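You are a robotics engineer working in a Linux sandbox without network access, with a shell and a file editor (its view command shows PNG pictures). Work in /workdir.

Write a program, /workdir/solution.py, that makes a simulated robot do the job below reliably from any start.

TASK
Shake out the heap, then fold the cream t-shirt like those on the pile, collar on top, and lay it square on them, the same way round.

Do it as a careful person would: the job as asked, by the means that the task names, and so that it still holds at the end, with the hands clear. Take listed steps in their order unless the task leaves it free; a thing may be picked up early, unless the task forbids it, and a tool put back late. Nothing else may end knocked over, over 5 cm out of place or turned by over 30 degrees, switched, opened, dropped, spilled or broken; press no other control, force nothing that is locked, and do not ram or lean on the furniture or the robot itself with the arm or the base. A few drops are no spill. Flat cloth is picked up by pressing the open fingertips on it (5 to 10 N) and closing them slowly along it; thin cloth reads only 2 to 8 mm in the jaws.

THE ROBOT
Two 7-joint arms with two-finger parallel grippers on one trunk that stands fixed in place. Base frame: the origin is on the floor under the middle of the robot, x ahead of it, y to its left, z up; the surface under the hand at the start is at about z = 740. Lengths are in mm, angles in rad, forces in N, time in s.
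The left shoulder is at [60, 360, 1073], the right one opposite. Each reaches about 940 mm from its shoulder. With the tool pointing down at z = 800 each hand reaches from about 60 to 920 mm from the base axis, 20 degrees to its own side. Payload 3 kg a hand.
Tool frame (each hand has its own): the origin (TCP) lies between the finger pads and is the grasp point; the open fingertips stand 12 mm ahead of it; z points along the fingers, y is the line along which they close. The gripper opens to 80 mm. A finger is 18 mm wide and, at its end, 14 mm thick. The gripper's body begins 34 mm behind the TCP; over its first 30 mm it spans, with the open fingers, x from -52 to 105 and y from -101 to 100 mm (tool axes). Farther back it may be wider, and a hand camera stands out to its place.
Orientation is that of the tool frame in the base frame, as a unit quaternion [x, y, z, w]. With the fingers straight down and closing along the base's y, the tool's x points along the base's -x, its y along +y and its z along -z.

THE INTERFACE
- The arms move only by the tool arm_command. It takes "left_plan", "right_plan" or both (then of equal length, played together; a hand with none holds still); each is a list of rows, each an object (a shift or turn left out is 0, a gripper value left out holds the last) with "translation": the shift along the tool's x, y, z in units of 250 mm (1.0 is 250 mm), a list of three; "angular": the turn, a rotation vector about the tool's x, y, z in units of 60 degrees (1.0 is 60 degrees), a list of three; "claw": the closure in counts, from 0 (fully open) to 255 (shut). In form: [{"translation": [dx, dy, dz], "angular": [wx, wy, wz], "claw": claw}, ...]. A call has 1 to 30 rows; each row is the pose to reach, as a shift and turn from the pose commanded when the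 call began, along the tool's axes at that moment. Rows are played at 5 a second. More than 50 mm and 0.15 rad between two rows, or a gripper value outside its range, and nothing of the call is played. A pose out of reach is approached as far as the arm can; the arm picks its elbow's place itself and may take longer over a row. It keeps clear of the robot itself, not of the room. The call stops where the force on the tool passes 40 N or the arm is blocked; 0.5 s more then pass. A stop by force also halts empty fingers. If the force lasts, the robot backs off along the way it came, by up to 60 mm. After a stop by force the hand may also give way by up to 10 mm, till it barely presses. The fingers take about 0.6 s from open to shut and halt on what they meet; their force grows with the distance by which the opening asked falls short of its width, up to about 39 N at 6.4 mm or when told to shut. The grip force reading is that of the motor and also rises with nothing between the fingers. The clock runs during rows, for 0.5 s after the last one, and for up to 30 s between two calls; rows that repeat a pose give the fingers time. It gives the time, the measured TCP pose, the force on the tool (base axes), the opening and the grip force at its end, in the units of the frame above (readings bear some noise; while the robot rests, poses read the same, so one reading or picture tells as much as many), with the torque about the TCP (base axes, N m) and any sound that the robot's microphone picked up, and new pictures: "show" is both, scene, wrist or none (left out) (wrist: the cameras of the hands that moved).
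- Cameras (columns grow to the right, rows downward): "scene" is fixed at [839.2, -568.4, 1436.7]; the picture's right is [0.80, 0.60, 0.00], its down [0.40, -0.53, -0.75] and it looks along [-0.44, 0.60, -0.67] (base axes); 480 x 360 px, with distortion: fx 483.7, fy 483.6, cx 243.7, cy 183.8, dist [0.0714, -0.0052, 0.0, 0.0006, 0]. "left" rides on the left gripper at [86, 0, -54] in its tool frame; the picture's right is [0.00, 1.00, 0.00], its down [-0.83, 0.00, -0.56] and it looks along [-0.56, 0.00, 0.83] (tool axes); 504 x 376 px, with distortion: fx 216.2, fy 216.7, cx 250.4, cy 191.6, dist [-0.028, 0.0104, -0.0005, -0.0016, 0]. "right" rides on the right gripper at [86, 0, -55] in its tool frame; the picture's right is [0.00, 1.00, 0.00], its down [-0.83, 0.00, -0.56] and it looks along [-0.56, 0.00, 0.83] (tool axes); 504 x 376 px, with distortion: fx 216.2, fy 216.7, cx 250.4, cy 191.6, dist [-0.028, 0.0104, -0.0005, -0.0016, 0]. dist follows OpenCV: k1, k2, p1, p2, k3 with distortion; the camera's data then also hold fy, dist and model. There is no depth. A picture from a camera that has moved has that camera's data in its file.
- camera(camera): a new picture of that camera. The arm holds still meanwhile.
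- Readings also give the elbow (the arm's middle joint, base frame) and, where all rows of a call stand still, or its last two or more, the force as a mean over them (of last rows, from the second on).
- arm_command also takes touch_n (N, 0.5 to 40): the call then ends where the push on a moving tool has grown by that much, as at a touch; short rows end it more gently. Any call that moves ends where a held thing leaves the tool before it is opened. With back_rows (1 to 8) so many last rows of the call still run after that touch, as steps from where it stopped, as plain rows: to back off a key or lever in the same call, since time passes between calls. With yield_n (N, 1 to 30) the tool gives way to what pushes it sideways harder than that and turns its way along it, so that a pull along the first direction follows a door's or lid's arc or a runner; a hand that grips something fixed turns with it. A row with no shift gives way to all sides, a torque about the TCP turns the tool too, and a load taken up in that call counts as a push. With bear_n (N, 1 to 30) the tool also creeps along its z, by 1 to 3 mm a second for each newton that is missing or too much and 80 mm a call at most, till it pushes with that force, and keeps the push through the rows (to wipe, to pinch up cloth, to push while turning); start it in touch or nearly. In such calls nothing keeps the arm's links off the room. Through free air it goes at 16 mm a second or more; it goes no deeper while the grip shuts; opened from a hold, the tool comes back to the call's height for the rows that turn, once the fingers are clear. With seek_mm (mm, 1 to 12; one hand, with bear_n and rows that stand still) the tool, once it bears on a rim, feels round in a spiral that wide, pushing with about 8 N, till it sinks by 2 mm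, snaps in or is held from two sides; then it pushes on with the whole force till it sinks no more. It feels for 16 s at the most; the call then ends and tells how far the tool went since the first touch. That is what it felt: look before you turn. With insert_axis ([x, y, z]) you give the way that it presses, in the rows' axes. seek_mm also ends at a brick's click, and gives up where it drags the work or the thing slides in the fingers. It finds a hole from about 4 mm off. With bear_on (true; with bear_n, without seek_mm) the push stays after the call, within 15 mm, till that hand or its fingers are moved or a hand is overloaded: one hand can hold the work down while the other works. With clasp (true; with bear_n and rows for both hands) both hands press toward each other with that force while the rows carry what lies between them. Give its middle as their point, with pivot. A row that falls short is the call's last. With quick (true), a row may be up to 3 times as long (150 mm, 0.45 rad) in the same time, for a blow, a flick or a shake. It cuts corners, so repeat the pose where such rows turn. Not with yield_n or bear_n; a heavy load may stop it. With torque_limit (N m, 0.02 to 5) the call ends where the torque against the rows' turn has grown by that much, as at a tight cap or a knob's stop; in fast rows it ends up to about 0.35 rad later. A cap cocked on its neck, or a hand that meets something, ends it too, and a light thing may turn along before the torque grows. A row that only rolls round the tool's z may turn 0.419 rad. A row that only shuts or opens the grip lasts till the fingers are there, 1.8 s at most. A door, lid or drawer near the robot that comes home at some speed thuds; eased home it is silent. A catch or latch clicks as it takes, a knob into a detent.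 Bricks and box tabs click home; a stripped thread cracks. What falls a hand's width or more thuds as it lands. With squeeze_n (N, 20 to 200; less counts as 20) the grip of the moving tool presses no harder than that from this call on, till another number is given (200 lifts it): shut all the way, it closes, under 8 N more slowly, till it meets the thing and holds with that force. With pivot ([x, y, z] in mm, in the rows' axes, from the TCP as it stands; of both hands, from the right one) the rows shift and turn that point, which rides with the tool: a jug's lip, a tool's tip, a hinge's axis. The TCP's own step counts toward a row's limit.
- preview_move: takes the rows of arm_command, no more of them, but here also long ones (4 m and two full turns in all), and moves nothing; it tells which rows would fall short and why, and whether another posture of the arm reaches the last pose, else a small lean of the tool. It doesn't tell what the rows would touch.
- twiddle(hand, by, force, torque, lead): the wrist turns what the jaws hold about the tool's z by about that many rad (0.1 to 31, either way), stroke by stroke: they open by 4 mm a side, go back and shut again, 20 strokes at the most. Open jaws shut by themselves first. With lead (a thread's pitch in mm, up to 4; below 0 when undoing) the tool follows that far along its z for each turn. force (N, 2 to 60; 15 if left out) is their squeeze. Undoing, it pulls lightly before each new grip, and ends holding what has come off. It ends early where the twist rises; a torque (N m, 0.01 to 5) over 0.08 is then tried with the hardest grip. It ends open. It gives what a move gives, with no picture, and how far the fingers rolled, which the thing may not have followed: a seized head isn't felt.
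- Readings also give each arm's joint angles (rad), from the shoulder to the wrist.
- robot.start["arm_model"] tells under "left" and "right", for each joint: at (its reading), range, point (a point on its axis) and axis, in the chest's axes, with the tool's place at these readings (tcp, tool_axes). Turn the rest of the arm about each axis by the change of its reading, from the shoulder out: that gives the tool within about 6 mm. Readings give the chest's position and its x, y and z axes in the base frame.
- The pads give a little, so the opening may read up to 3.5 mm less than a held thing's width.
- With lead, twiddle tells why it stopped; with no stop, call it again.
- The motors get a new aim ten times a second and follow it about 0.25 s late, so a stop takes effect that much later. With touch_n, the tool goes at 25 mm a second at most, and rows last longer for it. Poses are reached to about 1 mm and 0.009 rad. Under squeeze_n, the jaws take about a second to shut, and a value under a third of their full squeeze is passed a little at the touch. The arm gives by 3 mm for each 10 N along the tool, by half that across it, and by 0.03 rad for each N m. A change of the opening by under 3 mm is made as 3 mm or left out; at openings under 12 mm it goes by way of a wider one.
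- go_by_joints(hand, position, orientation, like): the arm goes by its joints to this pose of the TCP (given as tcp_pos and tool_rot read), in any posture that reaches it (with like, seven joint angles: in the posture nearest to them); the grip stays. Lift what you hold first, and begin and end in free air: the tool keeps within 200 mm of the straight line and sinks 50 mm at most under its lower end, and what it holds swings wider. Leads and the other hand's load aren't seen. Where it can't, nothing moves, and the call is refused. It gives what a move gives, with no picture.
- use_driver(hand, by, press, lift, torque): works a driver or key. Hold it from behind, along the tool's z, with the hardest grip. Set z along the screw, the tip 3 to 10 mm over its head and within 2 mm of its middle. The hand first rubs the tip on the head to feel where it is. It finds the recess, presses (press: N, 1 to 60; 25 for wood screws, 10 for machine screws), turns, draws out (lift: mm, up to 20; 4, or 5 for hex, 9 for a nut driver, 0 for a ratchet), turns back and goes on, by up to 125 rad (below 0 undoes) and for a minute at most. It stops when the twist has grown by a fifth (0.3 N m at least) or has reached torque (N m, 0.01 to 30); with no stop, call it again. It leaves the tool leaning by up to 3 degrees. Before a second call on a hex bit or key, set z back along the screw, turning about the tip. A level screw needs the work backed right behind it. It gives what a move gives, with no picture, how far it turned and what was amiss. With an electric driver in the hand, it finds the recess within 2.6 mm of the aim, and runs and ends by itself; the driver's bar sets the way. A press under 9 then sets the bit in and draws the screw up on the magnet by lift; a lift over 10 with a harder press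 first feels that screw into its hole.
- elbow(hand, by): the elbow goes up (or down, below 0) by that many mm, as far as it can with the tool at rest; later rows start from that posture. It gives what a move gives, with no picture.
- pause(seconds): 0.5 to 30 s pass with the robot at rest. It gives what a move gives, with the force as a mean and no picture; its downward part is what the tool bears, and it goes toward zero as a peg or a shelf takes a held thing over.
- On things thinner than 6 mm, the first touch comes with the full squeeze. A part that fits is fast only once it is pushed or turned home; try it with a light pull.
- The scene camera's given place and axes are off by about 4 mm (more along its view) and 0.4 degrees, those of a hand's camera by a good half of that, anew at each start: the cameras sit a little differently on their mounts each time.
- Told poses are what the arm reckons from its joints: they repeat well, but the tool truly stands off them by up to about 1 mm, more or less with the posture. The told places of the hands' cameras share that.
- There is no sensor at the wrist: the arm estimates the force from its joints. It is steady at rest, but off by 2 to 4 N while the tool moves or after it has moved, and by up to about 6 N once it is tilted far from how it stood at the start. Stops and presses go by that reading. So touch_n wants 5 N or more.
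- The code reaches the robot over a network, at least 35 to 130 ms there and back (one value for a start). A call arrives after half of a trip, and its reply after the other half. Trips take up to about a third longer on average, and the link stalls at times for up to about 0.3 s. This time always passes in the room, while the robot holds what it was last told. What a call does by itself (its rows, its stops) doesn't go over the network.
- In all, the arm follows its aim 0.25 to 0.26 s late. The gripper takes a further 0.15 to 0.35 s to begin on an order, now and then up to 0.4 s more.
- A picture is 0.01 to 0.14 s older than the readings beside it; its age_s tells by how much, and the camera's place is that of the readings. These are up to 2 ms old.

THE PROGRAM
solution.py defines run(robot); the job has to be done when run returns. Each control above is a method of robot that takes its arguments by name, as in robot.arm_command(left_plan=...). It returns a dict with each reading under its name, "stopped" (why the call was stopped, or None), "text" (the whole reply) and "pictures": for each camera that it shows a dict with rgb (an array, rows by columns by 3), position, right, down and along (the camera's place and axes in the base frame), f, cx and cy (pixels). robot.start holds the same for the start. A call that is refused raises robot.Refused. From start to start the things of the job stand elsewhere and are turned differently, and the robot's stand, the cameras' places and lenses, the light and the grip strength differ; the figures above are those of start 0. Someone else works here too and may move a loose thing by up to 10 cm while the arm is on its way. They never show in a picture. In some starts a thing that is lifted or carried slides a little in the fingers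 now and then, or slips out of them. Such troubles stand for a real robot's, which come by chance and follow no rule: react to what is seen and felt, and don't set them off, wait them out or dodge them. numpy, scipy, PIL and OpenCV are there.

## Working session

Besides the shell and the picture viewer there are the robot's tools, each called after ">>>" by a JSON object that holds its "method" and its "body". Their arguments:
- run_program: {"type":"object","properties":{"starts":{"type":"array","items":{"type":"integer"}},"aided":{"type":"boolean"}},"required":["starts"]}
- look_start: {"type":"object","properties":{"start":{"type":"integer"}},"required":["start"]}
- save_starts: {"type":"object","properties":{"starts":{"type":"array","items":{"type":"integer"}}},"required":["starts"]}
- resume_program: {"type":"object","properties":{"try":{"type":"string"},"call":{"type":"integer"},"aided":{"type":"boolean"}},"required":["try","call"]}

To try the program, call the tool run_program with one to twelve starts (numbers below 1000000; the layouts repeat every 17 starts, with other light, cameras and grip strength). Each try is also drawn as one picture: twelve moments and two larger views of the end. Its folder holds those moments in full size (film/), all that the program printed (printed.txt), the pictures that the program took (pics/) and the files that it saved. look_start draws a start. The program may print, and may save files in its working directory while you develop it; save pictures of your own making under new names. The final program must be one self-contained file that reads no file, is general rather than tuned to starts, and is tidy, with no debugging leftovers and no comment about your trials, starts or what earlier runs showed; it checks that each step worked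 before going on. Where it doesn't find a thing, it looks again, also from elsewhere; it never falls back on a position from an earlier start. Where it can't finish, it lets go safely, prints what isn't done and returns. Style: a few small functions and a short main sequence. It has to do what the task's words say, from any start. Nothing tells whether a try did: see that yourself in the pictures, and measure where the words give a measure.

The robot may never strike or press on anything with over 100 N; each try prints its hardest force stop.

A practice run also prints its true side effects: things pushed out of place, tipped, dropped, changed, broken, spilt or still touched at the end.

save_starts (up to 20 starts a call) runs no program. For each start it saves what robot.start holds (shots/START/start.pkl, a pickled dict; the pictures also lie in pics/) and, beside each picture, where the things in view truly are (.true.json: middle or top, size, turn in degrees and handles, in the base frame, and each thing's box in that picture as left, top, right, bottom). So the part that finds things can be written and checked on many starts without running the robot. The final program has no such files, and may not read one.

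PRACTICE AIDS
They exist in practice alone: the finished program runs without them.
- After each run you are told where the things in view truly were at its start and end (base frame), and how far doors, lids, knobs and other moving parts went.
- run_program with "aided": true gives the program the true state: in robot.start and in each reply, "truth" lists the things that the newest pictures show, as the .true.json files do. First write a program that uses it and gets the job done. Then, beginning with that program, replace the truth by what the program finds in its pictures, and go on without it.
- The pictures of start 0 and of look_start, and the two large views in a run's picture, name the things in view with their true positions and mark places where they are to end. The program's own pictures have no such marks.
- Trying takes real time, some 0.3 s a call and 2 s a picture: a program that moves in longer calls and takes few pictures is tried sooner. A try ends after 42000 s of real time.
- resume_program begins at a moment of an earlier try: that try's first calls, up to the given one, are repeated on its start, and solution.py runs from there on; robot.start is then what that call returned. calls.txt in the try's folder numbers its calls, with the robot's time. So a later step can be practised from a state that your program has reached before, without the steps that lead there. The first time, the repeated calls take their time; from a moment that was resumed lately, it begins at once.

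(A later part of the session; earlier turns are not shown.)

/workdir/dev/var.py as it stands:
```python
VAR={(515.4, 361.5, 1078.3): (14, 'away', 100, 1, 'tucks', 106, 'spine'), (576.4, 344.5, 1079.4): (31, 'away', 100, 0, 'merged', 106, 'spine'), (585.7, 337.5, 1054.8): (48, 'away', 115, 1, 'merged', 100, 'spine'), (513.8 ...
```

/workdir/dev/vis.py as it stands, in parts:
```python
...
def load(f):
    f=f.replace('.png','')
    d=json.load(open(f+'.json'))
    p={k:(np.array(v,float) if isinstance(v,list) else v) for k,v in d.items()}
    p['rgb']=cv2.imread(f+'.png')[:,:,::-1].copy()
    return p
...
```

```bash
cd /workdir; cat dev/see.py; cat dev/aid.py; cat dev/stage.py; cat dev/lib.py; cat dev/mkvar.py
```

```text
TABLE = 740.0
CELL = 2.0
GRID = np.stack(np.meshgrid(np.arange(200, 940, CELL), np.arange(-800, 760, CELL), indexing="ij"), -1)
SHOULDER = np.array([[0, 15], [30, 12], [56, 1], [72, 13], [160, 54], [215, 86], [267, 125]], float)


def project(pic, points):
    d = np.asarray(points, float) - pic["position"]
    depth = d @ pic["along"]
    x, y = (d @ pic[k] / np.maximum(depth, 1) for k in ("right", "down"))
    k1, k2, p1, p2, k3 = pic["dist"]
    r = np.minimum(x * x + y * y, 3)
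    s = 1 + k1 * r + k2 * r * r + k3 * r ** 3
    u = pic["f"] * (x * s + 2 * p1 * x * y + p2 * (r + 2 * x * x)) + pic["cx"]
    v = pic["fy"] * (y * s + p1 * (r + 2 * y * y) + 2 * p2 * x * y) + pic["cy"]
    return np.where((depth > 20)[..., None], np.stack([u, v], -1), -99).astype(np.float32)


def disc(mm):
    return cv2.getStructuringElement(cv2.MORPH_ELLIPSE, (int(mm / CELL) | 1,) * 2)


def blur(image, weight, mm):
    small = [cv2.resize(a.astype(np.float32), None, fx=0.2, fy=0.2, interpolation=cv2.INTER_AREA) for a in (image * weight, weight)]
    top, bottom = (cv2.GaussianBlur(a, (0, 0), mm / CELL / 5) for a in small)
    return cv2.resize(top / (bottom + 1e-9), image.shape[::-1])


def top_view(pic, z=TABLE + 4):
    uv = project(pic, np.dstack([GRID, np.full(GRID.shape[:2], z)]))
    rgb = cv2.remap(pic["rgb"], uv, None, cv2.INTER_LINEAR).astype(np.float32)
    height, width = pic["rgb"].shape[:2]
    fingers = (uv[..., 1] > 0.645 * height) & (abs(uv[..., 0] - width / 2) > 0.135 * width)
    inside = (uv > 2).all(-1) & (uv < [width - 3, 0.94 * height]).all(-1) & ~fingers
    tone = np.log(cv2.GaussianBlur(rgb, (0, 0), 0.8) + 2)
    return tone.mean(-1), tone[..., :2].mean(-1) - tone[..., 2], inside


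def cloth_score(pic, z=TABLE + 4):
    light, yellow, inside = top_view(pic, z)
    near = inside & (GRID[..., 0] > 340) & (np.linalg.norm(GRID - pic["position"][:2], axis=-1) < 600)
    near &= light > np.median(light[near]) - 0.6
    soft = blur(yellow, inside, 5)
    counts, edges = np.histogram(soft[near], np.arange(-0.2, 0.8, 0.005))
    counts = np.convolve(counts, np.hanning(9), "same")
    plain = edges[np.argmax(counts[:-22] * np.sqrt(counts[22:] + 0.05 * counts.max()))]
    bare = inside & (abs(soft - plain) < 0.04) & (light > np.median(light[near]) - 0.6)
    tint = np.clip((yellow - blur(yellow, bare, 90)) / 0.11, -0.5, 1.3)
    shine = np.clip((light - blur(light, bare, 50)) / 0.45, -0.3, 1.0)
    return np.where(inside, np.minimum((tint + shine) / 2, tint + 0.35), 0), inside


def cloth_map(pics, z=TABLE + 4):
    total, weight = 0, 1e-9
    for pic in pics:
        score, inside = cloth_score(pic, z)
        w = inside / (1 + (np.linalg.norm(GRID - pic["position"][:2], axis=-1) / 350) ** 4)
        total, weight = total + score * w, weight + w
    return total / weight


def cell(p):
    return np.moveaxis((np.asarray(p, float)[..., :2] - GRID[0, 0]) / CELL, -1, 0)


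def sample(image, points):
    return ndimage.map_coordinates(image, cell(points), order=1, mode="nearest")


def blob(score, near):
    mask = cv2.morphologyEx((score > 0.45).astype(np.uint8), cv2.MORPH_OPEN, disc(10))
    labels, n = ndimage.label(mask)
    weight = np.exp(-(np.linalg.norm(GRID - near, axis=-1) / 200) ** 2)
    best = np.argmax(np.bincount(labels.ravel(), (weight * mask).ravel()))
    mask = cv2.morphologyEx(mask * (labels == best), cv2.MORPH_CLOSE, disc(18))
    return ndimage.binary_fill_holes(mask)


def distance(mask):
    inner, outer = (cv2.distanceTransform(m.astype(np.uint8), cv2.DIST_L2, 5) for m in (mask, ~mask))
    return cv2.GaussianBlur((outer - inner) * CELL, (0, 0), 1)


def place(points, pose):
    c, s = np.cos(np.radians(pose[..., 2:])), np.sin(np.radians(pose[..., 2:]))
    u, v = np.asarray(points, float).reshape(-1, 2).T
    return np.stack([pose[..., :1] - v * c - u * s, pose[..., 1:2] - v * s + u * c], -1)


def trace(line, step=7):
    along = np.r_[0, np.cumsum(np.linalg.norm(np.diff(line, axis=0), axis=1))]
    at = np.arange(0, along[-1], step)
    return np.stack([np.interp(at, along, c) for c in line.T], 1)


def fit(mask, edge, inner, poses):
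    field = distance(mask)

    def cost(pose, cap):
        on = np.minimum(abs(sample(field, place(edge, pose))), cap).mean(-1)
        return on + np.clip(sample(field, place(inner, pose)) + 10, 0, cap).mean(-1)

    best = poses[np.argsort(cost(poses, 25))[:40]]
    rng = np.random.default_rng(0)
    for spread in (8, 6, 4, 3, 2, 1.5, 1):
        trial = np.vstack([best, (best[:, None] + rng.normal(0, spread, (len(best), 12, 3)) * [1, 1, 0.4]).reshape(-1, 3)])
        best = trial[np.argsort(cost(trial, 12))[:20]]
    return best[0], cost(best[0], 12)


def rim(mask, step=4):
    contour = max(cv2.findContours(mask.astype(np.uint8), cv2.RETR_EXTERNAL, cv2.CHAIN_APPROX_NONE)[0], key=len)
    return GRID[contour[::step, 0, 1], contour[::step, 0, 0]]


def find_collar(mask):
    points = rim(mask)
    poses = np.array([[*(p + 14 * way(a)), a] for p in points for a in range(0, 360, 8)])
    found = []
    for s in (1, -1):
        edge = np.vstack([trace(SHOULDER[:5] * [-s, 1], 20), trace(np.vstack([SHOULDER, [[226, 214]]]) * [s, 1], 9)])
        found.append((*fit(mask, edge, [[-90 * s, 90], [0, 50], [110 * s, 70], [200 * s, 130]], poses), s))
    return min(found, key=lambda f: f[1])


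def edge_along(mask, start, direction, limit=600):
    steps = np.arange(0, limit, 1.0)
    out = sample(distance(mask), start + steps[:, None] * direction) > 0
    return start + direction * steps[np.argmax(out)]


def shirt(A, cam=None, fresh=False):
    if cam: A.see(cam)
    T = getattr(A,'truth',[]) if cam or fresh else A.robot.start['truth']
    for t in T:
        if t['name']=='cream t-shirt':
            log('TRUTH',*[np.array(c).astype(int).tolist() for c in t['own_corners']+[t['neck']]],t['lies_open'],t['top_z'])
            A.known=t
            return t
    log('TRUTH none')
    return A.known
# stage.py out run index x0 x1 y0 y1 scale cols starts... : the index-th look (left+right blended) of each try
exec(open('/workdir/dev/lib.py').read())
out,run,idx=sys.argv[1:4]; x0,x1,y0,y1=map(int,sys.argv[4:8]); sc=float(sys.argv[8]); cols=int(sys.argv[9])
ims=[];lab=[]
for n in sys.argv[10:]:
    L=sorted(glob.glob(f'/workdir/runs/{run}_start{n}/pics/*_left.png'))[1:]
    for i in idx.split(','):
        try: f=L[int(i)]
        except IndexError: ims.append(np.zeros((10,10,3),np.uint8)); lab.append(n); continue
        im=crop(rgbtop(load(f),float(os.environ.get('Z',744))),x0,x1,y0,y1,sc)
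        ims.append(grid(im[...,::-1],x0,y0,CELL/sc)[...,::-1].copy()); lab.append(n+' '+f.split('/')[-1][:3])
mont(ims,cols,out,1,lab)
import sys,time,os,glob; sys.path.insert(0,'/workdir/dev'); sys.path.insert(0,'/workdir')
from vis import load,ortho,grid
from mont import mont
_c=os.getcwd(); os.chdir('/tmp')
exec(open('/workdir/dev/base.py').read()); exec(open('/workdir/dev/see.py').read())
os.chdir(_c)
def rgbtop(pic,z=744):
    im=cv2.remap(pic['rgb'],project(pic,np.dstack([GRID,np.full(GRID.shape[:2],z)])),None,cv2.INTER_CUBIC)
    return np.clip(im[...,::-1]*(200/np.percentile(im,98)),0,255).astype(np.uint8).copy()
def dots(im,P,col,r=1):
    for p in np.reshape(P,(-1,2)): cv2.circle(im,tuple(int(round(v)) for v in cell(p)[::-1]),r,col,-1)
def crop(im,x0,x1,y0,y1,s=1):
    a,b=cell([x0,y0]).astype(int),cell([x1,y1]).astype(int); im=im[a[0]:b[0],a[1]:b[1]]
    return cv2.resize(im,None,fx=s,fy=s,interpolation=cv2.INTER_CUBIC)
import pickle
V=[(14,'away',100,1,'tucks',106,'spine'),(31,'away',100,0,'merged',106,'spine'),(48,'away',115,1,'merged',100,'spine'),(65,'away',115,0,'tucks',100,'spine'),
(82,'away',85,0,'tucks',110,'R'),(99,'away',100,1,'merged',110,'R'),(116,'toward',100,0,'tucks',106,'spine'),(133,'toward',85,1,'merged',106,'spine'),(150,'away',125,1,'tucks',106,'spine'),
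(4,'away',100,0,'A',100,''),(21,'away',115,0,'A',95,''),(38,'toward',100,0,'A',100,'')]
D={tuple(pickle.load(open(f'/workdir/shots/{v[0]}/start.pkl','rb'))['left_tcp_pos']):v for v in V}
assert len(D)==len(V)
open('/workdir/dev/var.py','w').write('VAR='+repr(D)+'\n')
```

```bash
cd /workdir; Z=750 python3 dev/stage.py /tmp/a.png 017 2 220 800 -250 350 1.3 3 14 31 48 65 82 99 116 133 150; Z=790 python3 dev/stage.py /tmp/b.png 017 -1 330 750 -540 -110 1.8 3 14 31 48 65 82 99 116 133 150; for s in 14 31 48 65 82 99 116 133 150; do echo $s; grep -E "widths|length|line" runs/017_start$s/log.txt | tr '\n' ' '; echo; done
```

```text
14
widths [324, 328, 332, 337] line [722.  61.] [391. 248.] line [ 613. -121.] [280.  68.] widths [232, 222, 218, 229, 236] length 486.00000000000006 
31
widths [341, 339, 330, 280] line [ 626. -130.] [299.  44.] widths [208, 203, 195, 195, 198] length 457.0 
48
widths [343, 340, 343, 339] line [ 619. -117.] [265.  88.] widths [201, 198, 194, 189, 193] length 488.0 
65
widths [337, 340, 336, 332] line [707.  64.] [382. 257.] line [ 622. -118.] [280.  85.] widths [223, 219, 212, 203, 223] length 460.99999999999994 
82
widths [343, 341, 338, 325] line [738.  56.] [392. 248.] line [ 618. -129.] [296.  50.] widths [266, 269, 265, 266, 260] length 471.00000000000006 
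99
widths [336, 334, 331, 325] line [ 616. -128.] [267.  66.] widths [199, 189, 189, 194, 196] length 493.00000000000017 
116
widths [344, 338, 329, 332] line [738.  52.] [388. 252.] line [ 620. -125.] [269.  76.] widths [233, 238, 235, 235, 240] length 483.0 
133
widths [338, 339, 340, 343] line [ 626. -121.] [307. 131.] widths [193, 196, 194, 195, 198] length 485.00000000000006 
150
widths [343, 344, 346, 346] line [728.  58.] [368. 265.] line [ 622. -126.] [267.  79.] widths [232, 228, 227, 228, 242] length 490.0 
```

View /tmp/a.png

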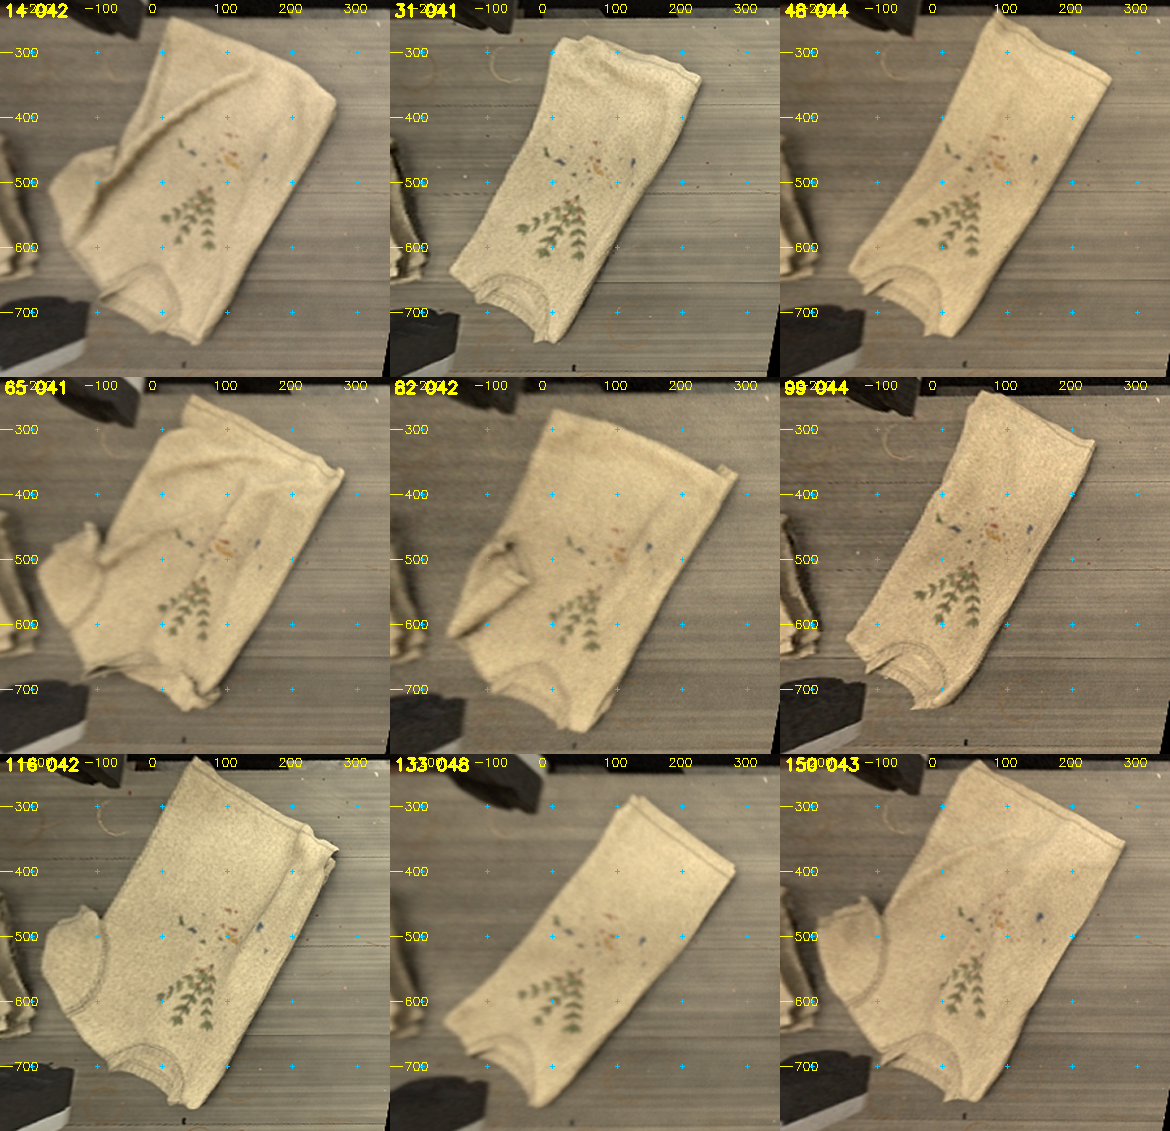

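View /tmp/b.png

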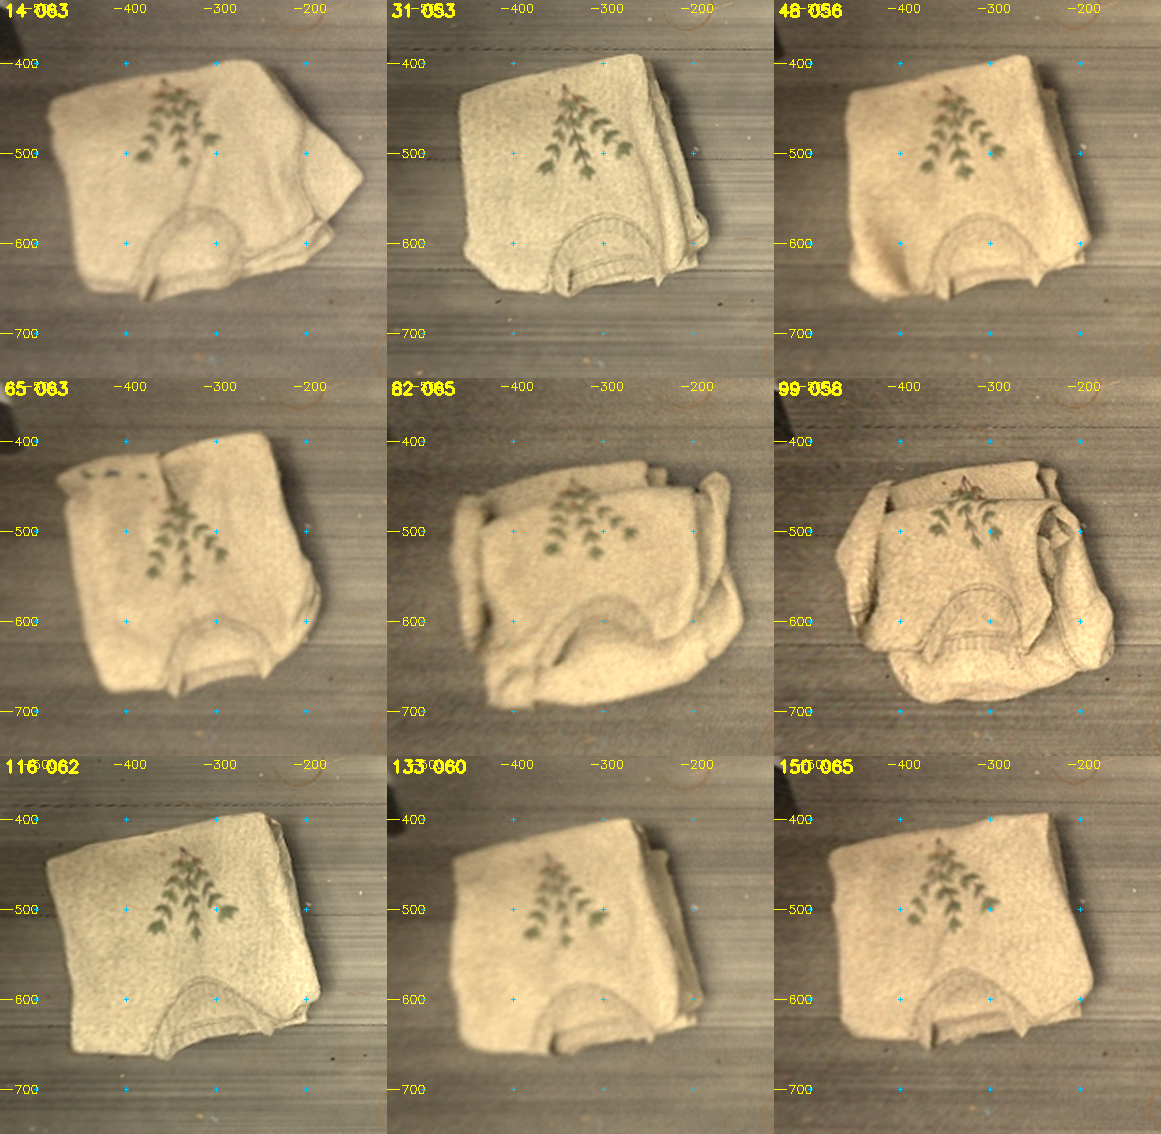

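```bash
cd /workdir; ls runs/017_start48 runs/017_start48/film runs/017_start48/pics; cat runs/017_start48/log.txt | cut -c1-200; cat runs/017_start48/printed.txt
```

```text
runs/017_start48:
calls.txt
film
film.png
log.txt
pics
printed.txt
solution.py
text.txt

runs/017_start48/film:
00_0s.png
01_14s.png
02_19s.png
03_33s.png
04_46s.png
05_54s.png
06_62s.png
07_78s.png
08_90s.png
09_104s.png
10_111s.png
11_112s.png

runs/017_start48/pics:
000_left.json
000_left.png
000_right.json
000_right.png
000_scene.json
000_scene.png
008_right.json
008_right.png
019_left.json
019_left.png
020_right.json
020_right.png
027_scene.json
027_scene.png
032_left.json
032_left.png
033_right.json
033_right.png
039_scene.json
039_scene.png
044_left.json
044_left.png
045_right.json
045_right.png
051_scene.json
051_scene.png
056_left.json
056_left.png
057_right.json
057_right.png
058_scene.json
058_scene.png
VARIANT 48 away 115 1 merged 100 spine
TRUTH [536, 53, 775] [520, 71, 741] [541, 143, 741] [607, -1, 751] [608, 117, 742] 0.17 832.0
== heap
[3.8 r31] l [608, 8, 770] w55.1 g0.1 f[-2.6, -1.6, 1.1] r [400, -330, 1100] w79.9 g0.1 f[-2.3, -0.1, -0.2] 
[4.7 r67] l [607, 10, 757] w55.1 g0.1 f[-0.6, -0.6, 2.5] 
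[7.4 r226] l [606, 10, 756] w4.1 g40.3 f[-1.6, 0.6, 3.1] 
[13.9 r337] l [470, 57, 1520] w3.7 g40.3 f[-1.4, 1.3, 1.2] r [359, -240, 1030] w79.9 g0.3 f[-1.7, 1.6, -0.9] 
[15.8 r86] l [470, 58, 1519] w3.7 g40.2 f[-2.6, -0.4, 1.4] 
== air
pic right
TRUTH [442, 27, 1187] [549, 52, 1018] [485, 24, 1050] [472, 80, 1509] [431, 30, 1290] 0.1 1541.0
[19.2 r136] r [548, 61, 1039] w79.9 g0.1 f[-2.4, -1.2, 1.5] 
[20.7 r66] r [548, 61, 1039] w2.2 g40.6 f[-0.6, -1.2, 2.2] 
== diag
[26.8 r262] l [729, 362, 776] w3.7 g39.8 f[-0.8, 1.2, 1.0] r [730, -162, 776] w2.2 g40.0 f[-1.6, 1.1, -0.7] 
[28.3 r65] l [729, 362, 777] w40.0 g0.0 f[-1.5, 1.8, 0.1] r [730, -161, 778] w40.3 g0.2 f[-0.8, 0.4, -1.4] 
[31.4 r37] l [486, 307, 1100] w79.5 g0.1 f[-0.2, 0.7, 1.1] r [486, -50, 1101] w79.9 g0.2 f[-0.5, 1.0, -1.8] 
unwind left [1.04, -0.56, -0.8, 2.37, -0.43, 1.22, -0.74] [0.417, -0.396, -0.269, 2.396, -0.115, 1.127, -1.002] 1.8
unwind right [1.28, -0.1, -0.63, 2.09, -0.06, 1.14, -0.54] [0.808, -0.084, -0.176, 2.086, -0.01, 1.136, -0.579] 2.0
pic left
pic right
TRUTH [522, 83, 742] [729, -179, 748] [455, -7, 741] [756, 383, 752] [529, 250, 742] 0.61 780.0
collar [524. 267. 137.] 3.8 1
== shoulders
edge left 4
edge right 7
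[39.7 r30] l [672, 342, 769] w37.7 g0.1 f[0.1, 0.1, 0.7] r [455, 113, 770] w35.1 g0.1 f[-1.2, 0.4, 0.0] 
[42.0 r66] l [680, 328, 754] w2.6 g17.9 f[-1.6, 1.7, 5.2] r [470, 110, 754] w2.6 g15.7 f[-5.2, 1.0, 5.9] 
[45.9 r115] l [398, 306, 1227] w2.6 g18.3 f[-0.8, -0.8, 1.5] r [244, 37, 1228] w2.2 g15.9 f[-1.5, -0.9, -0.2] 
[48.7 r92] l [398, 305, 1227] w2.6 g17.7 f[-2.0, 0.4, 0.8] r [245, 37, 1228] w2.2 g16.1 f[-1.8, -1.0, -0.5] 
pic scene
TRUTH [408, 316, 790] [252, 15, 784] [198, -17, 1127] [472, 307, 1154] [282, 186, 1189] 0.16 1236.0
[52.9 r132] l [740, 109, 772] w2.6 g18.3 f[-1.2, -0.1, 1.2] r [584, -161, 772] w2.2 g15.9 f[-1.5, 0.0, -0.4] 
[54.5 r55] l [740, 109, 773] w30.3 g0.0 f[-2.6, -0.9, 1.0] r [584, -162, 773] w30.3 g0.0 f[-1.2, 0.4, 0.0] 
[57.7 r53] l [550, 245, 1100] w79.5 g0.0 f[-1.2, 0.2, 1.3] r [484, -130, 1100] w79.9 g0.1 f[-0.6, 0.1, -1.0] 
pic left
pic right
TRUTH [387, 328, 742] [225, 29, 739] [498, -151, 741] [734, 155, 741] [704, -59, 742] 0.93 767.0
widths [343, 340, 343, 339]
== side
line [ 619. -117.] [265.  88.]
[62.3 r54] l [264, 89, 771] w43.7 g0.1 f[0.3, -0.7, 1.1] r [618, -117, 770] w45.9 g0.0 f[-0.8, 0.5, -0.6] 
[74.8 r384] l [265, 88, 755] w3.3 g12.3 f[-2.3, 1.2, 7.2] r [620, -116, 754] w4.1 g14.4 f[-1.5, 0.9, 7.0] 
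[78.0 r87] l [284, 128, 1148] w3.3 g12.1 f[0.1, -0.3, 1.4] r [644, -79, 1147] w4.1 g13.2 f[-0.1, -0.5, -1.6] 
pic scene
TRUTH [268, 122, 875] [272, 120, 1083] [586, -65, 984] [601, -47, 781] [681, -78, 1051] 0.13 1152.0
[82.8 r118] l [261, 87, 770] w3.3 g11.8 f[-0.7, 0.0, 1.7] r [620, -122, 770] w3.7 g13.0 f[-2.3, -0.9, -1.4] 
[84.4 r40] l [261, 87, 771] w30.3 g0.1 f[-0.8, -0.1, 0.7] r [620, -122, 771] w30.0 g0.0 f[-2.6, -0.6, -1.3] 
[87.2 r30] l [549, 246, 1050] w79.9 g0.1 f[-1.3, 0.6, 0.0] r [483, -129, 1050] w79.9 g0.0 f[-3.3, -0.2, -1.0] 
pic left
pic right
TRUTH [306, 185, 742] [274, 126, 752] [641, 35, 747] [578, -72, 741] [698, -70, 742] 0.52 766.0
== last
widths [201, 198, 194, 189, 193]
length 488.0
[90.2 r6] l [541, 123, 775] w50.3 g0.2 f[-1.7, -0.6, -0.3] r [458, -18, 775] w50.0 g0.0 f[0.1, 0.2, -0.9] 
[98.8 r336] l [541, 122, 756] w6.3 g16.0 f[-0.9, 0.0, 7.9] r [461, -19, 756] w4.4 g39.9 f[0.3, -0.9, 8.1] 
[103.5 r176] l [659, -217, 1061] w5.9 g15.8 f[-1.4, 0.1, 2.1] r [692, -382, 1062] w4.4 g40.2 f[-0.7, 1.4, -2.1] 
pic scene
TRUTH [664, -262, 832] [676, -376, 816] [697, -309, 880] [685, -320, 887] [700, -287, 831] 0.1 1070.0
[106.9 r133] l [412, -270, 818] w6.3 g15.2 f[-0.8, 0.5, 0.7] r [445, -433, 816] w4.4 g39.7 f[-0.6, -1.4, 0.3] 
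== end
[108.5 r54] l [411, -270, 818] w35.1 g0.1 f[-1.0, -0.2, -0.4] r [446, -433, 818] w35.1 g0.0 f[-1.2, -1.3, 0.1] 
[111.4 r41] l [479, -148, 1081] w79.9 g0.1 f[1.4, 1.3, 0.4] r [481, -507, 1079] w79.9 g0.1 f[-2.0, -1.0, -1.3] 
pic left
pic right
TRUTH [627, -270, 791] [657, -399, 803] [602, -333, 796] [591, -345, 793] [646, -300, 785] 0.29 832.0
pic scene
TRUTH [627, -270, 791] [657, -399, 803] [602, -333, 796] [591, -345, 793] [646, -300, 785] 0.29 832.0
```

```bash
cd /workdir; ls runs/017_start4 runs/017_start4/film; head -30 runs/017_start4/log.txt | cut -c1-260; head -40 runs/017_start4/text.txt; cat shots/4/pics/000_scene.json; echo; cat shots/21/pics/000_scene.json; echo;  cat shots/38/pics/000_scene.json
```

```text
runs/017_start4:
calls.txt
film
film.png
log.txt
pics
printed.txt
solution.py
text.txt

runs/017_start4/film:
00_0s.png
01_5s.png
02_5s.png
03_11s.png
04_19s.png
05_19s.png
06_27s.png
07_27s.png
08_33s.png
09_38s.png
10_38s.png
11_43s.png
VARIANT 4 away 100 0 A 100 
TRUTH [548, 193, 775] [536, 214, 741] [569, 281, 741] [608, 127, 751] [631, 243, 742] 0.17 832.0
== heap
[4.0 r10] l [563, 181, 891] w57.0 g0.1 f[-1.0, 1.2, -1.1] r [401, -278, 1093] w80.0 g0.0 f[-1.7, -0.3, -1.1] stopped in row 13 (right hand): the arm was blocked; the commanded pose is now the measure the right forearm leant on something, up to 36 N
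[5.3 r59] l [609, 137, 756] w54.0 g0.1 f[-1.5, -0.8, -0.1] 
[10.9 r366] l [609, 138, 756] w5.6 g4.3 f[-2.3, -0.3, 0.8] 
[12.9 r105] l [610, 138, 789] w3.9 g42.9 f[-2.8, 0.0, 0.1] r [395, -272, 1081] w80.0 g0.0 f[-0.7, 0.3, -1.8] stopped in row 3 (right hand): the arm was blocked (forearm on something outside); the com the right forearm leant on something, up to 37 N
[13.8 r48] l [610, 137, 755] w4.0 g43.3 f[-0.8, 1.1, 0.2] stopped in row 3 (left hand): the force on the tool passed its limit at 215 N (the reading
== air
pic right
TRUTH [556, 185, 756] [535, 214, 741] [570, 281, 741] [597, 118, 752] [633, 243, 742] 0.17 819.0
[18.9 r273] r [516, -48, 870] w80.0 g0.0 f[-2.3, -0.3, 0.3] stopped in row 10 (right hand): the force on the tool passed its limit at 155 N (the readi
[20.6 r99] r [515, -48, 870] w0.0 g33.0 f[-2.8, -0.1, -2.4] 
== diag
[27.4 r319] l [446, 595, 1019] w3.8 g43.0 f[-0.8, 1.0, -2.1] r [446, 76, 1020] w0.0 g33.3 f[-0.7, 0.6, -0.7] 
[30.7 r139] l [731, 460, 776] w3.8 g42.9 f[-0.4, 1.0, -3.1] r [730, -60, 776] w0.0 g32.7 f[-0.5, -0.4, -1.4] 
[32.9 r86] l [731, 460, 777] w39.8 g0.1 f[0.0, 1.0, -3.2] r [730, -61, 777] w40.0 g0.1 f[-0.2, -0.5, -1.2] 
[36.2 r90] l [484, 408, 1099] w79.8 g0.0 f[-1.9, 2.3, 1.4] r [486, 49, 1099] w80.0 g0.0 f[-0.1, -1.4, -1.0] 
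unwind left [-0.7, -0.45, 0.53, 2.4, 0.25, 1.15, -1.54] [-0.258, -0.391, 0.131, 2.407, 0.058, 1.121, -1.386] 2.2
unwind right [-1.17, -1.06, 1.38, 1.78, 1.03, 1.62, -1.09] [0.73, 0.105, 0.037, 1.862, 0.0, 1.169, -0.452] 4.7
pic left
pic right
TRUTH [492, 481, 763] [568, 301, 742] [479, 454, 741] [763, 470, 758] [546, 483, 801] 0.27 813.0
collar [534. 571.  87.] 7.3 -1
no collar
clock: 4.0
left_tcp_pos: [563.2, 181.2, 891.4]
left_tool_rot: [-0.499, 0.866, 0.004, -0.001]
left_contact_force: [-1.0, 1.2, -1.1]
left_moment: [-0.07, -0.13, -0.03]
left_width: 57.0
left_finger_force: 0.1
left_joint angles: [-0.051, 0.258, 0.387, 2.271, -0.166, 0.648, 1.504]
left_elbow: [216.1, 336.9, 1359.0]
right_tcp_pos: [401.2, -278.1, 1092.6]
right_tool_rot: [-0.562, 0.749, 0.281, 0.212]
right_contact_force: [-1.7, -0.3, -1.1]
right_moment: [-0.08, -0.25, -0.02]
right_width: 80.0
right_finger_force: 0.0
right_joint angles: [0.681, -0.836, -0.703, 2.73, 0.248, 1.012, -1.274]
right_elbow: [-55.9, -522.9, 1331.9]
left joints allow a turn about the tool's z of: [5.76, -0.698]
right joints allow a turn about the tool's z of: [3.84, -3.142]
the right forearm leant on something, up to 36 N
chest position: [0.1, 0.0, 1073.0]
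chest axes: [[1.0, 0.0, -0.0001], [0.0, 1.0, 0.0], [0.0001, 0.0, 1.0]]
stops so far: 1
stopped in row 13 (right hand): the arm was blocked; the commanded pose is now the measured one 
----
clock: 5.3
left_tcp_pos: [609.2, 136.9, 756.1]
left_tool_rot: [-0.499, 0.866, 0.005, -0.002]
left_contact_force: [-1.5, -0.8, -0.1]
left_moment: [0.13, -0.11, 0.03]
left_width: 54.0
left_finger_force: 0.1
left_joint angles: [0.124, 0.691, 0.246, 1.995, -0.335, 0.504, 1.656]
left_elbow: [319.2, 307.9, 1265.1]
right_tcp_pos: [400.9, -278.0, 1092.7]
right_tool_rot: [-0.562, 0.749, 0.28, 0.213]
right_contact_force: [-2.0, -0.5, -0.7]
right_moment: [-0.1, -0.28, 0.06]
right_width: 80.0
right_finger_force: 0.1
{"position": [809.2, 912.7, 1616.0], "right": [-0.8532, 0.5215, 0.0], "down": [0.3316, 0.5425, -0.7719], "along": [-0.4025, -0.6586, -0.6358], "f": 483.7, "cx": 243.7, "cy": 183.8, "fy": 483.6, "dist": [0.0714, -0.0052, 0.0, 0.0006, 0], "model": "radial", "age_s": 0.045}
{"position": [817.9, 703.3, 1363.7], "right": [-0.846, 0.5331, 0.0], "down": [0.3017, 0.4788, -0.8244], "along": [-0.4395, -0.6975, -0.566], "f": 483.7, "cx": 243.7, "cy": 183.8, "fy": 483.6, "dist": [0.0714, -0.0052, 0.0, 0.0006, 0], "model": "radial", "age_s": 0.031}
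{"position": [795.1, 419.1, 1541.9], "right": [-0.735, 0.678, 0.0], "down": [0.552, 0.5985, -0.5806], "along": [-0.3937, -0.4268, -0.8142], "f": 483.7, "cx": 243.7, "cy": 183.8, "fy": 483.6, "dist": [0.0714, -0.0052, 0.0, 0.0006, 0], "model": "radial", "age_s": 0.022}
```

View /workdir/runs/017_start48/film.png

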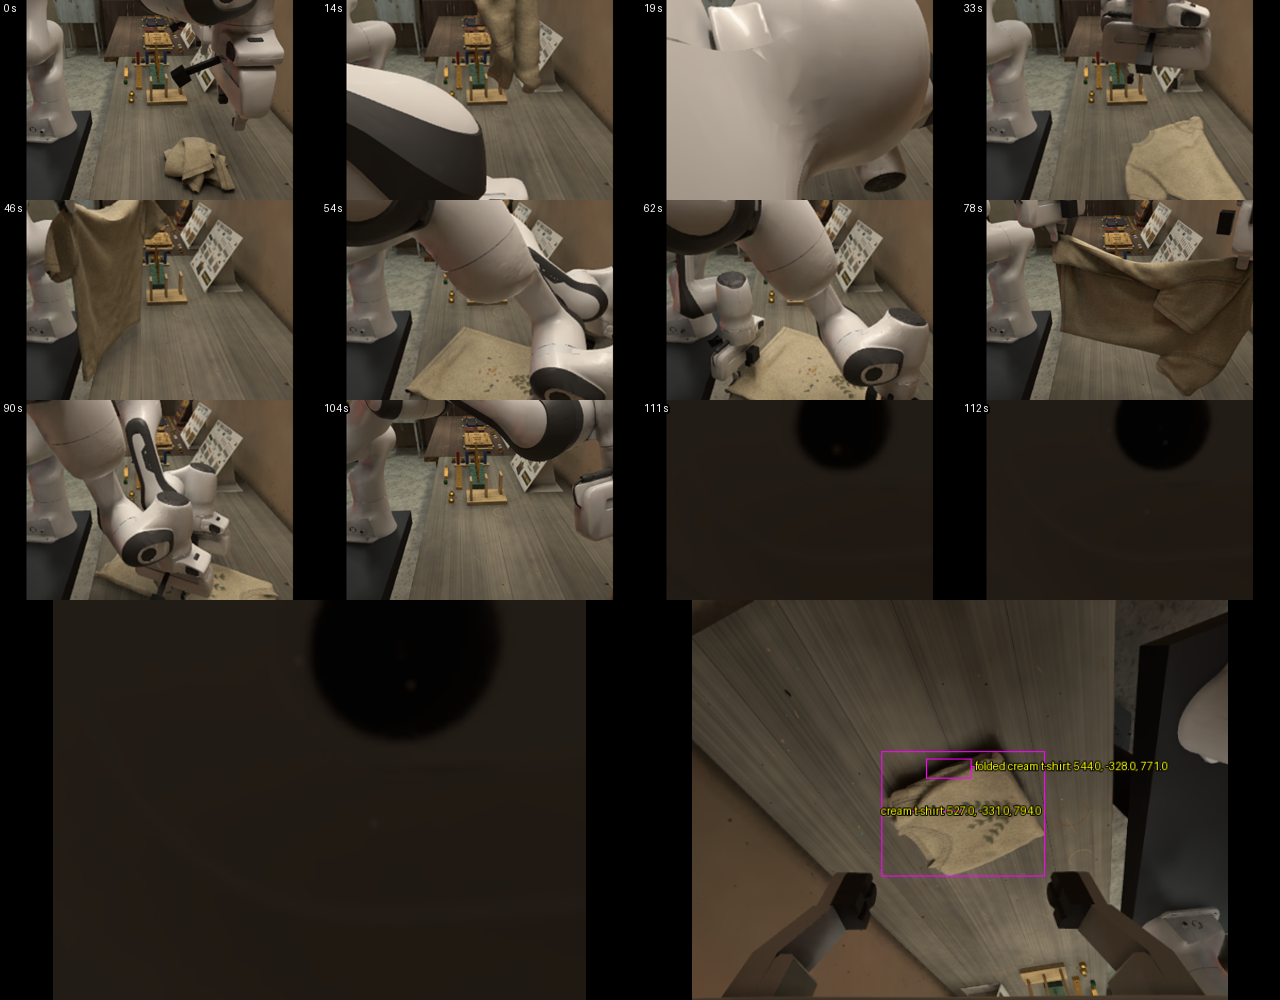

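View /workdir/runs/017_start4/film.png

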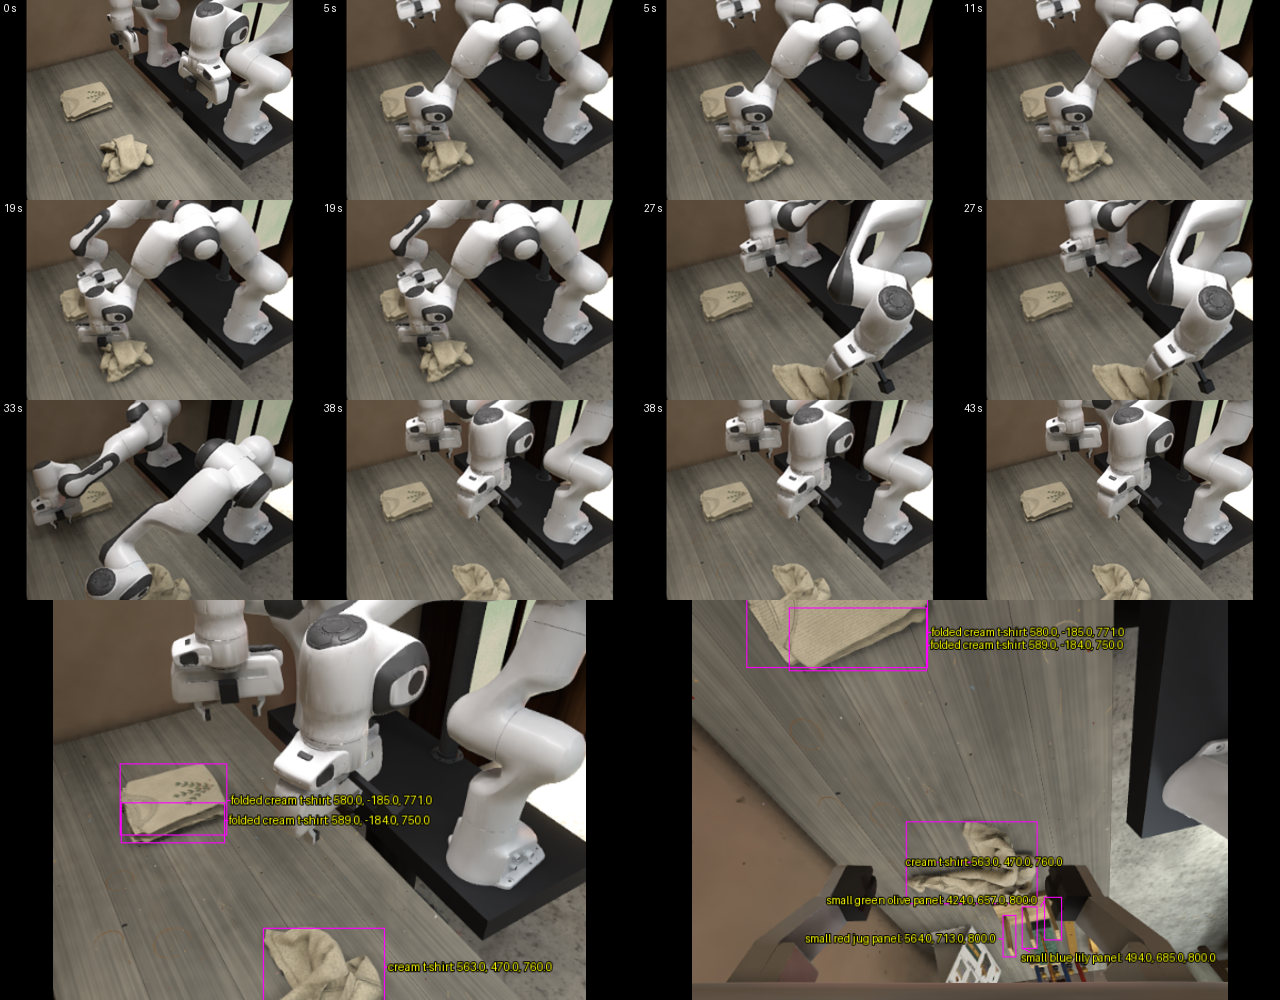

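```bash
cd /workdir; python3 - <<'E'
import pickle,glob
for n in (4,21,38,14,48):
    s=pickle.load(open(f'shots/{n}/start.pkl','rb'))
    print(n,s['left_tcp_pos'],s['right_tcp_pos'],s['right_joint angles'],s['right_elbow'],s['chest position'])
E
head -12 runs/017_start21/text.txt | tail -6;  sed -n 8,18p runs/017_start21/text.txt; sed -n 8,18p runs/017_start38/text.txt; cat dev/kin.py; cat dev/mock.py
```

```text
4 [347.2, 391.2, 1079.2] [408.9, -35.3, 1059.8] [0.632, -0.199, 0.113, 2.323, 0.028, 1.016, 0.728] [69.1, -342.0, 1398.9] [0.0, 0.0, 1073.0]
21 [429.5, 401.6, 1043.6] [636.6, 8.5, 1074.8] [0.496, 0.429, 0.093, 1.468, -0.04, 1.248, 0.592] [238.0, -254.8, 1325.9] [-0.1, 0.0, 1072.8]
38 [419.4, 363.5, 1042.9] [584.2, -4.1, 1109.2] [0.52, 0.241, 0.086, 1.655, -0.021, 1.246, 0.609] [190.9, -277.1, 1360.0] [0.1, 0.2, 1072.9]
14 [515.4, 361.5, 1078.3] [481.3, -58.6, 1028.6] [0.524, -0.04, 0.096, 2.232, 0.003, 0.948, 0.616] [116.1, -317.9, 1392.0] [0.1, 0.1, 1073.2]
48 [585.7, 337.5, 1054.8] [545.4, -115.0, 1070.3] [0.384, -0.01, 0.082, 2.082, 0.003, 1.068, 0.469] [131.0, -323.8, 1389.8] [-0.3, 0.0, 1073.1]
left_finger_force: 0.0
left_joint angles: [0.197, 0.646, 0.178, 2.016, -0.229, 0.499, 1.812]
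left_elbow: [307.2, 295.8, 1275.9]
right_tcp_pos: [399.7, -329.9, 1100.6]
right_tool_rot: [-0.641, 0.641, 0.3, 0.299]
right_contact_force: [2.1, 1.3, -1.1]
left_joint angles: [0.197, 0.646, 0.178, 2.016, -0.229, 0.499, 1.812]
left_elbow: [307.2, 295.8, 1275.9]
right_tcp_pos: [399.7, -329.9, 1100.6]
right_tool_rot: [-0.641, 0.641, 0.3, 0.299]
right_contact_force: [2.1, 1.3, -1.1]
right_moment: [0.07, 0.26, 0.34]
right_width: 80.0
right_finger_force: 0.2
right_joint angles: [0.206, -0.623, -0.483, 2.649, 0.607, 1.299, -1.984]
right_elbow: [-55.0, -423.0, 1372.0]
left joints allow a turn about the tool's z of: [5.934, -1.047]
left_joint angles: [0.215, 0.644, 0.162, 2.019, -0.204, 0.494, 1.794]
left_elbow: [306.0, 293.0, 1277.1]
right_tcp_pos: [399.3, -329.7, 1099.5]
right_tool_rot: [-0.64, 0.642, 0.298, 0.299]
right_contact_force: [1.2, -1.1, -1.4]
right_moment: [0.06, -0.08, -0.1]
right_width: 79.9
right_finger_force: 0.1
right_joint angles: [0.365, -0.689, -0.623, 2.665, 0.515, 1.234, -1.901]
right_elbow: [-62.0, -458.1, 1359.1]
left joints allow a turn about the tool's z of: [5.934, -1.047]
import pickle,numpy as np,sys
sys.path.insert(0,'/workdir/dev')
import os; _c=os.getcwd(); os.chdir('/tmp')
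from base import *
os.chdir(_c)
from scipy.optimize import least_squares
ST=pickle.load(open('/workdir/shots/0/start.pkl','rb'))
CH=np.array([0,0,1073.])
def rod(a,t):
    K=np.array([[0,-a[2],a[1]],[a[2],0,-a[0]],[-a[1],a[0],0]]); return np.eye(3)+np.sin(t)*K+(1-np.cos(t))*K@K
def fk(h,q,full=False):
    m=ST['arm_model'][h]; R=np.eye(3); t=np.zeros(3); pts=[];axs=[]
    for i in range(7):
        a=np.array(m['axis'][i]); a/=np.linalg.norm(a); p=np.array(m['point'][i])
        pts.append(R@p+t+CH); axs.append(R@a)
        r=rod(a,q[i]-m['at'][i]); t=R@(p-r@p)+t; R=R@r
    P=R@np.array(m['tcp'])+t+CH; Rt=R@np.array(m['tool_axes']).T
    return (P,Rt,np.array(pts),np.array(axs)) if full else (P,Rt)
def ik(h,p,r,q0=None,n=80):
    r=rotation(r); m=ST['arm_model'][h]; lo,hi=np.array(m['range']).T
    qn=np.array([0,0,0,2.0,0,1.2,0.0])
    q=np.array(qn if q0 is None else q0,float)
    for i in range(n):
        P,R,pts,axs=fk(h,q,True)
        e=np.r_[(np.array(p)-P)/300,Rot.from_matrix(r.as_matrix()@R.T).as_rotvec()]
        J=np.vstack([np.cross(axs,P-pts).T/300,axs.T])
        free=np.ones(7)
        for _ in range(2):
            Jf=J*free
            d=Jf.T@np.linalg.solve(Jf@Jf.T+0.003*np.eye(6),e)
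            free=free*~(((q<=lo+1e-6)&(d<0))|((q>=hi-1e-6)&(d>0)))
        d*=min(1,0.3/(np.abs(d).max()+1e-9))
        q=np.clip(q+d,lo,hi)
        if np.abs(e).max()<1e-3: break
    return q,np.linalg.norm(e[:3])*300,np.linalg.norm(e[3:])
"""Kinematic stand-in for the robot: checks row limits, reach, joint limits and clearances."""
import pickle,json,numpy as np,sys
sys.path.insert(0,'/workdir/dev')
from scipy.spatial.transform import Rotation as Rot
import kin
def segd(a,b,c,d):
    s=np.linspace(0,1,9)[:,None]
    return np.linalg.norm((a+(b-a)*s)[:,None]-(c+(d-c)*s)[None],axis=-1).min()
def track(h,q,p,R,n=25):
    m=kin.ST['arm_model'][h]; lo,hi=np.array(m['range']).T
    for i in range(n):
        P,Rr,pts,axs=kin.fk(h,q,True)
        e=np.r_[(p-P)/300,Rot.from_matrix(R@Rr.T).as_rotvec()]
        J=np.vstack([np.cross(axs,P-pts).T/300,axs.T]); free=np.ones(7)
        for _ in range(2):
            Jf=J*free; Jp=Jf.T@np.linalg.inv(Jf@Jf.T+0.001*np.eye(6)); d=Jp@e
            if i<2:
                g=np.zeros(7); g[:3]=np.cross(axs[:3],pts[3]-pts[0])[:,2]/330*0.15; g+=-0.5*(np.clip(q-(hi-.4),0,None)-np.clip(lo+.4-q,0,None))
                d+=(np.eye(7)-Jp@Jf)@g*free
            free=free*~(((q<=lo+1e-6)&(d<0))|((q>=hi-1e-6)&(d>0)))
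        d*=min(1,0.2/(np.abs(d).max()+1e-9)); q=np.clip(q+d,lo,hi)
        if i>2 and np.abs(e).max()<1e-3: break
    return q
BODY=np.array([[x,y,z] for x in(-52,105) for y in(-101,100) for z in(-34,-64)])
def capsules(h,q):
    P,R,pts,_=kin.fk(h,q,True); z=R[:,2]
    return [(pts[1],pts[3],65),(pts[3],pts[4],60),(pts[4],P-210*z,60),(P-260*z,P-110*z,52),(P-65*z+75*R[:,1],P-65*z-75*R[:,1],35),(P-60*z,P-60*z+90*R[:,0],25),(P,P-40*z,15)]
class Mock:
    class Refused(Exception): pass
    mock=True
    def __init__(s,n,verbose=True):
        s.start=pickle.load(open(f'/workdir/shots/{n}/start.pkl','rb')); s.n=n
        s.start['truth']=json.load(open(f'/workdir/shots/{n}/pics/000_right.true.json'))['things']
        s.q={h:np.array(s.start[h+'_joint angles']) for h in('left','right')}; s.t=0; s.w={'left':80,'right':80}; s.calls=0; s.notes=[]; s.label=''
    def reply(s,stopped=None):
        r={'clock':s.t,'stopped':stopped,'text':'','pictures':{}}
        for h in s.q:
            P,R=kin.fk(h,s.q[h]); r.update({h+'_tcp_pos':P,h+'_tool_rot':Rot.from_matrix(R).as_quat(),h+'_width':s.w[h],h+'_finger_force':20,h+'_contact_force':[0,0,0],h+'_joint angles':s.q[h]})
        return r
    def camera(s,camera):
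        s.calls+=1; r=s.reply(); r['pictures']={camera:None}; return r
    def go_by_joints(s,hand,position,orientation,like):
        s.calls+=1; s.t+=2; s.q[hand]=track(hand,np.array(like),np.array(position),Rot.from_quat(orientation).as_matrix(),60); return s.reply()
    def pause(s,seconds): s.t+=seconds; return s.reply()
    def arm_command(s,left_plan=None,right_plan=None,quick=False,**o):
        s.calls+=1
        plans={h:p for h,p in(('left',left_plan),('right',right_plan)) if p}
        assert len({len(p) for p in plans.values()})==1
        base={h:kin.fk(h,s.q[h]) for h in plans}; prev={h:(np.zeros(3),Rot.identity()) for h in plans}; bad={}
        def note(k,v,txt):
            if k not in bad or v>bad[k][0]: bad[k]=(v,txt)
        for i in range(len(next(iter(plans.values())))):
            for h,p in plans.items():
                d=np.array(p[i].get('translation',[0,0,0]))*250; a=Rot.from_rotvec(np.array(p[i].get('angular',[0,0,0]))*np.pi/3); k=3 if quick else 1
                assert np.linalg.norm(d-prev[h][0])<=50*k and (prev[h][1].inv()*a).magnitude()<=0.15*k,('step',s.calls,i,np.linalg.norm(d-prev[h][0]),(prev[h][1].inv()*a).magnitude())
                prev[h]=(d,a); P=base[h][0]+base[h][1]@d; R=base[h][1]@a.as_matrix()
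                q0=s.q[h]; s.q[h]=q=track(h,q0,P,R); Pp,Rr,pts,_=kin.fk(h,q,True)
                if 'claw' in p[i]: s.w[h]=max(4,80*(1-p[i]['claw']/255))
                e=np.linalg.norm(P-Pp); ea=Rot.from_matrix(R@Rr.T).magnitude()
                if e>3 or ea>.02: note('short'+h,e,f'{h} SHORT {e:.0f}mm {ea:.2f} at {P.round()} q={q.round(2)}')
                r=np.linalg.norm(pts[4]-pts[0])
                if r>708: note('str'+h,r,f'{h} stretched {r:.0f} at {P.round()}')
                lo,hi=np.array(kin.ST['arm_model'][h]['range']).T; mg=np.minimum(q-lo,hi-q); mg[3]=hi[3]-q[3]
                if mg.min()<0.12: note('lim'+h,-mg.min(),f'{h} joint{mg.argmin()+1} margin {mg.min():.2f} at {P.round()} q={q.round(2)}')
                z=(P+BODY@R.T)[:,2].min()
                if z<748: note('low'+h,-z,f'{h} body z {z:.0f} at {P.round()}')
            gap=min(segd(a,b,c,d)-r1-r2 for a,b,r1 in capsules('left',s.q['left']) for c,d,r2 in capsules('right',s.q['right']))
            if gap<45: note('gap',-gap,f'arms gap {gap:.0f} at L{kin.fk("left",s.q["left"])[0].round()} R{kin.fk("right",s.q["right"])[0].round()}')
            s.t+=0.2
        s.t+=0.6
        for v,txt in bad.values(): s.notes.append(f'  start {s.n} call {s.calls} t={s.t:.0f} {s.label}: {txt}')
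        return s.reply()
if __name__=='__main__':
    import runpy,os
    os.makedirs('/tmp/mock',exist_ok=True); f=os.path.abspath(sys.argv[1]); os.chdir('/tmp/mock')
    for n in map(int,sys.argv[2:]):
        m=Mock(n)
        try: runpy.run_path(f)['run'](m)
        except AssertionError as e: print('FAILED',m.label,e)
        print(f'start {n}: {m.t:.0f}s {m.calls} calls'); 
        if m.notes: print('\n'.join(m.notes))
```

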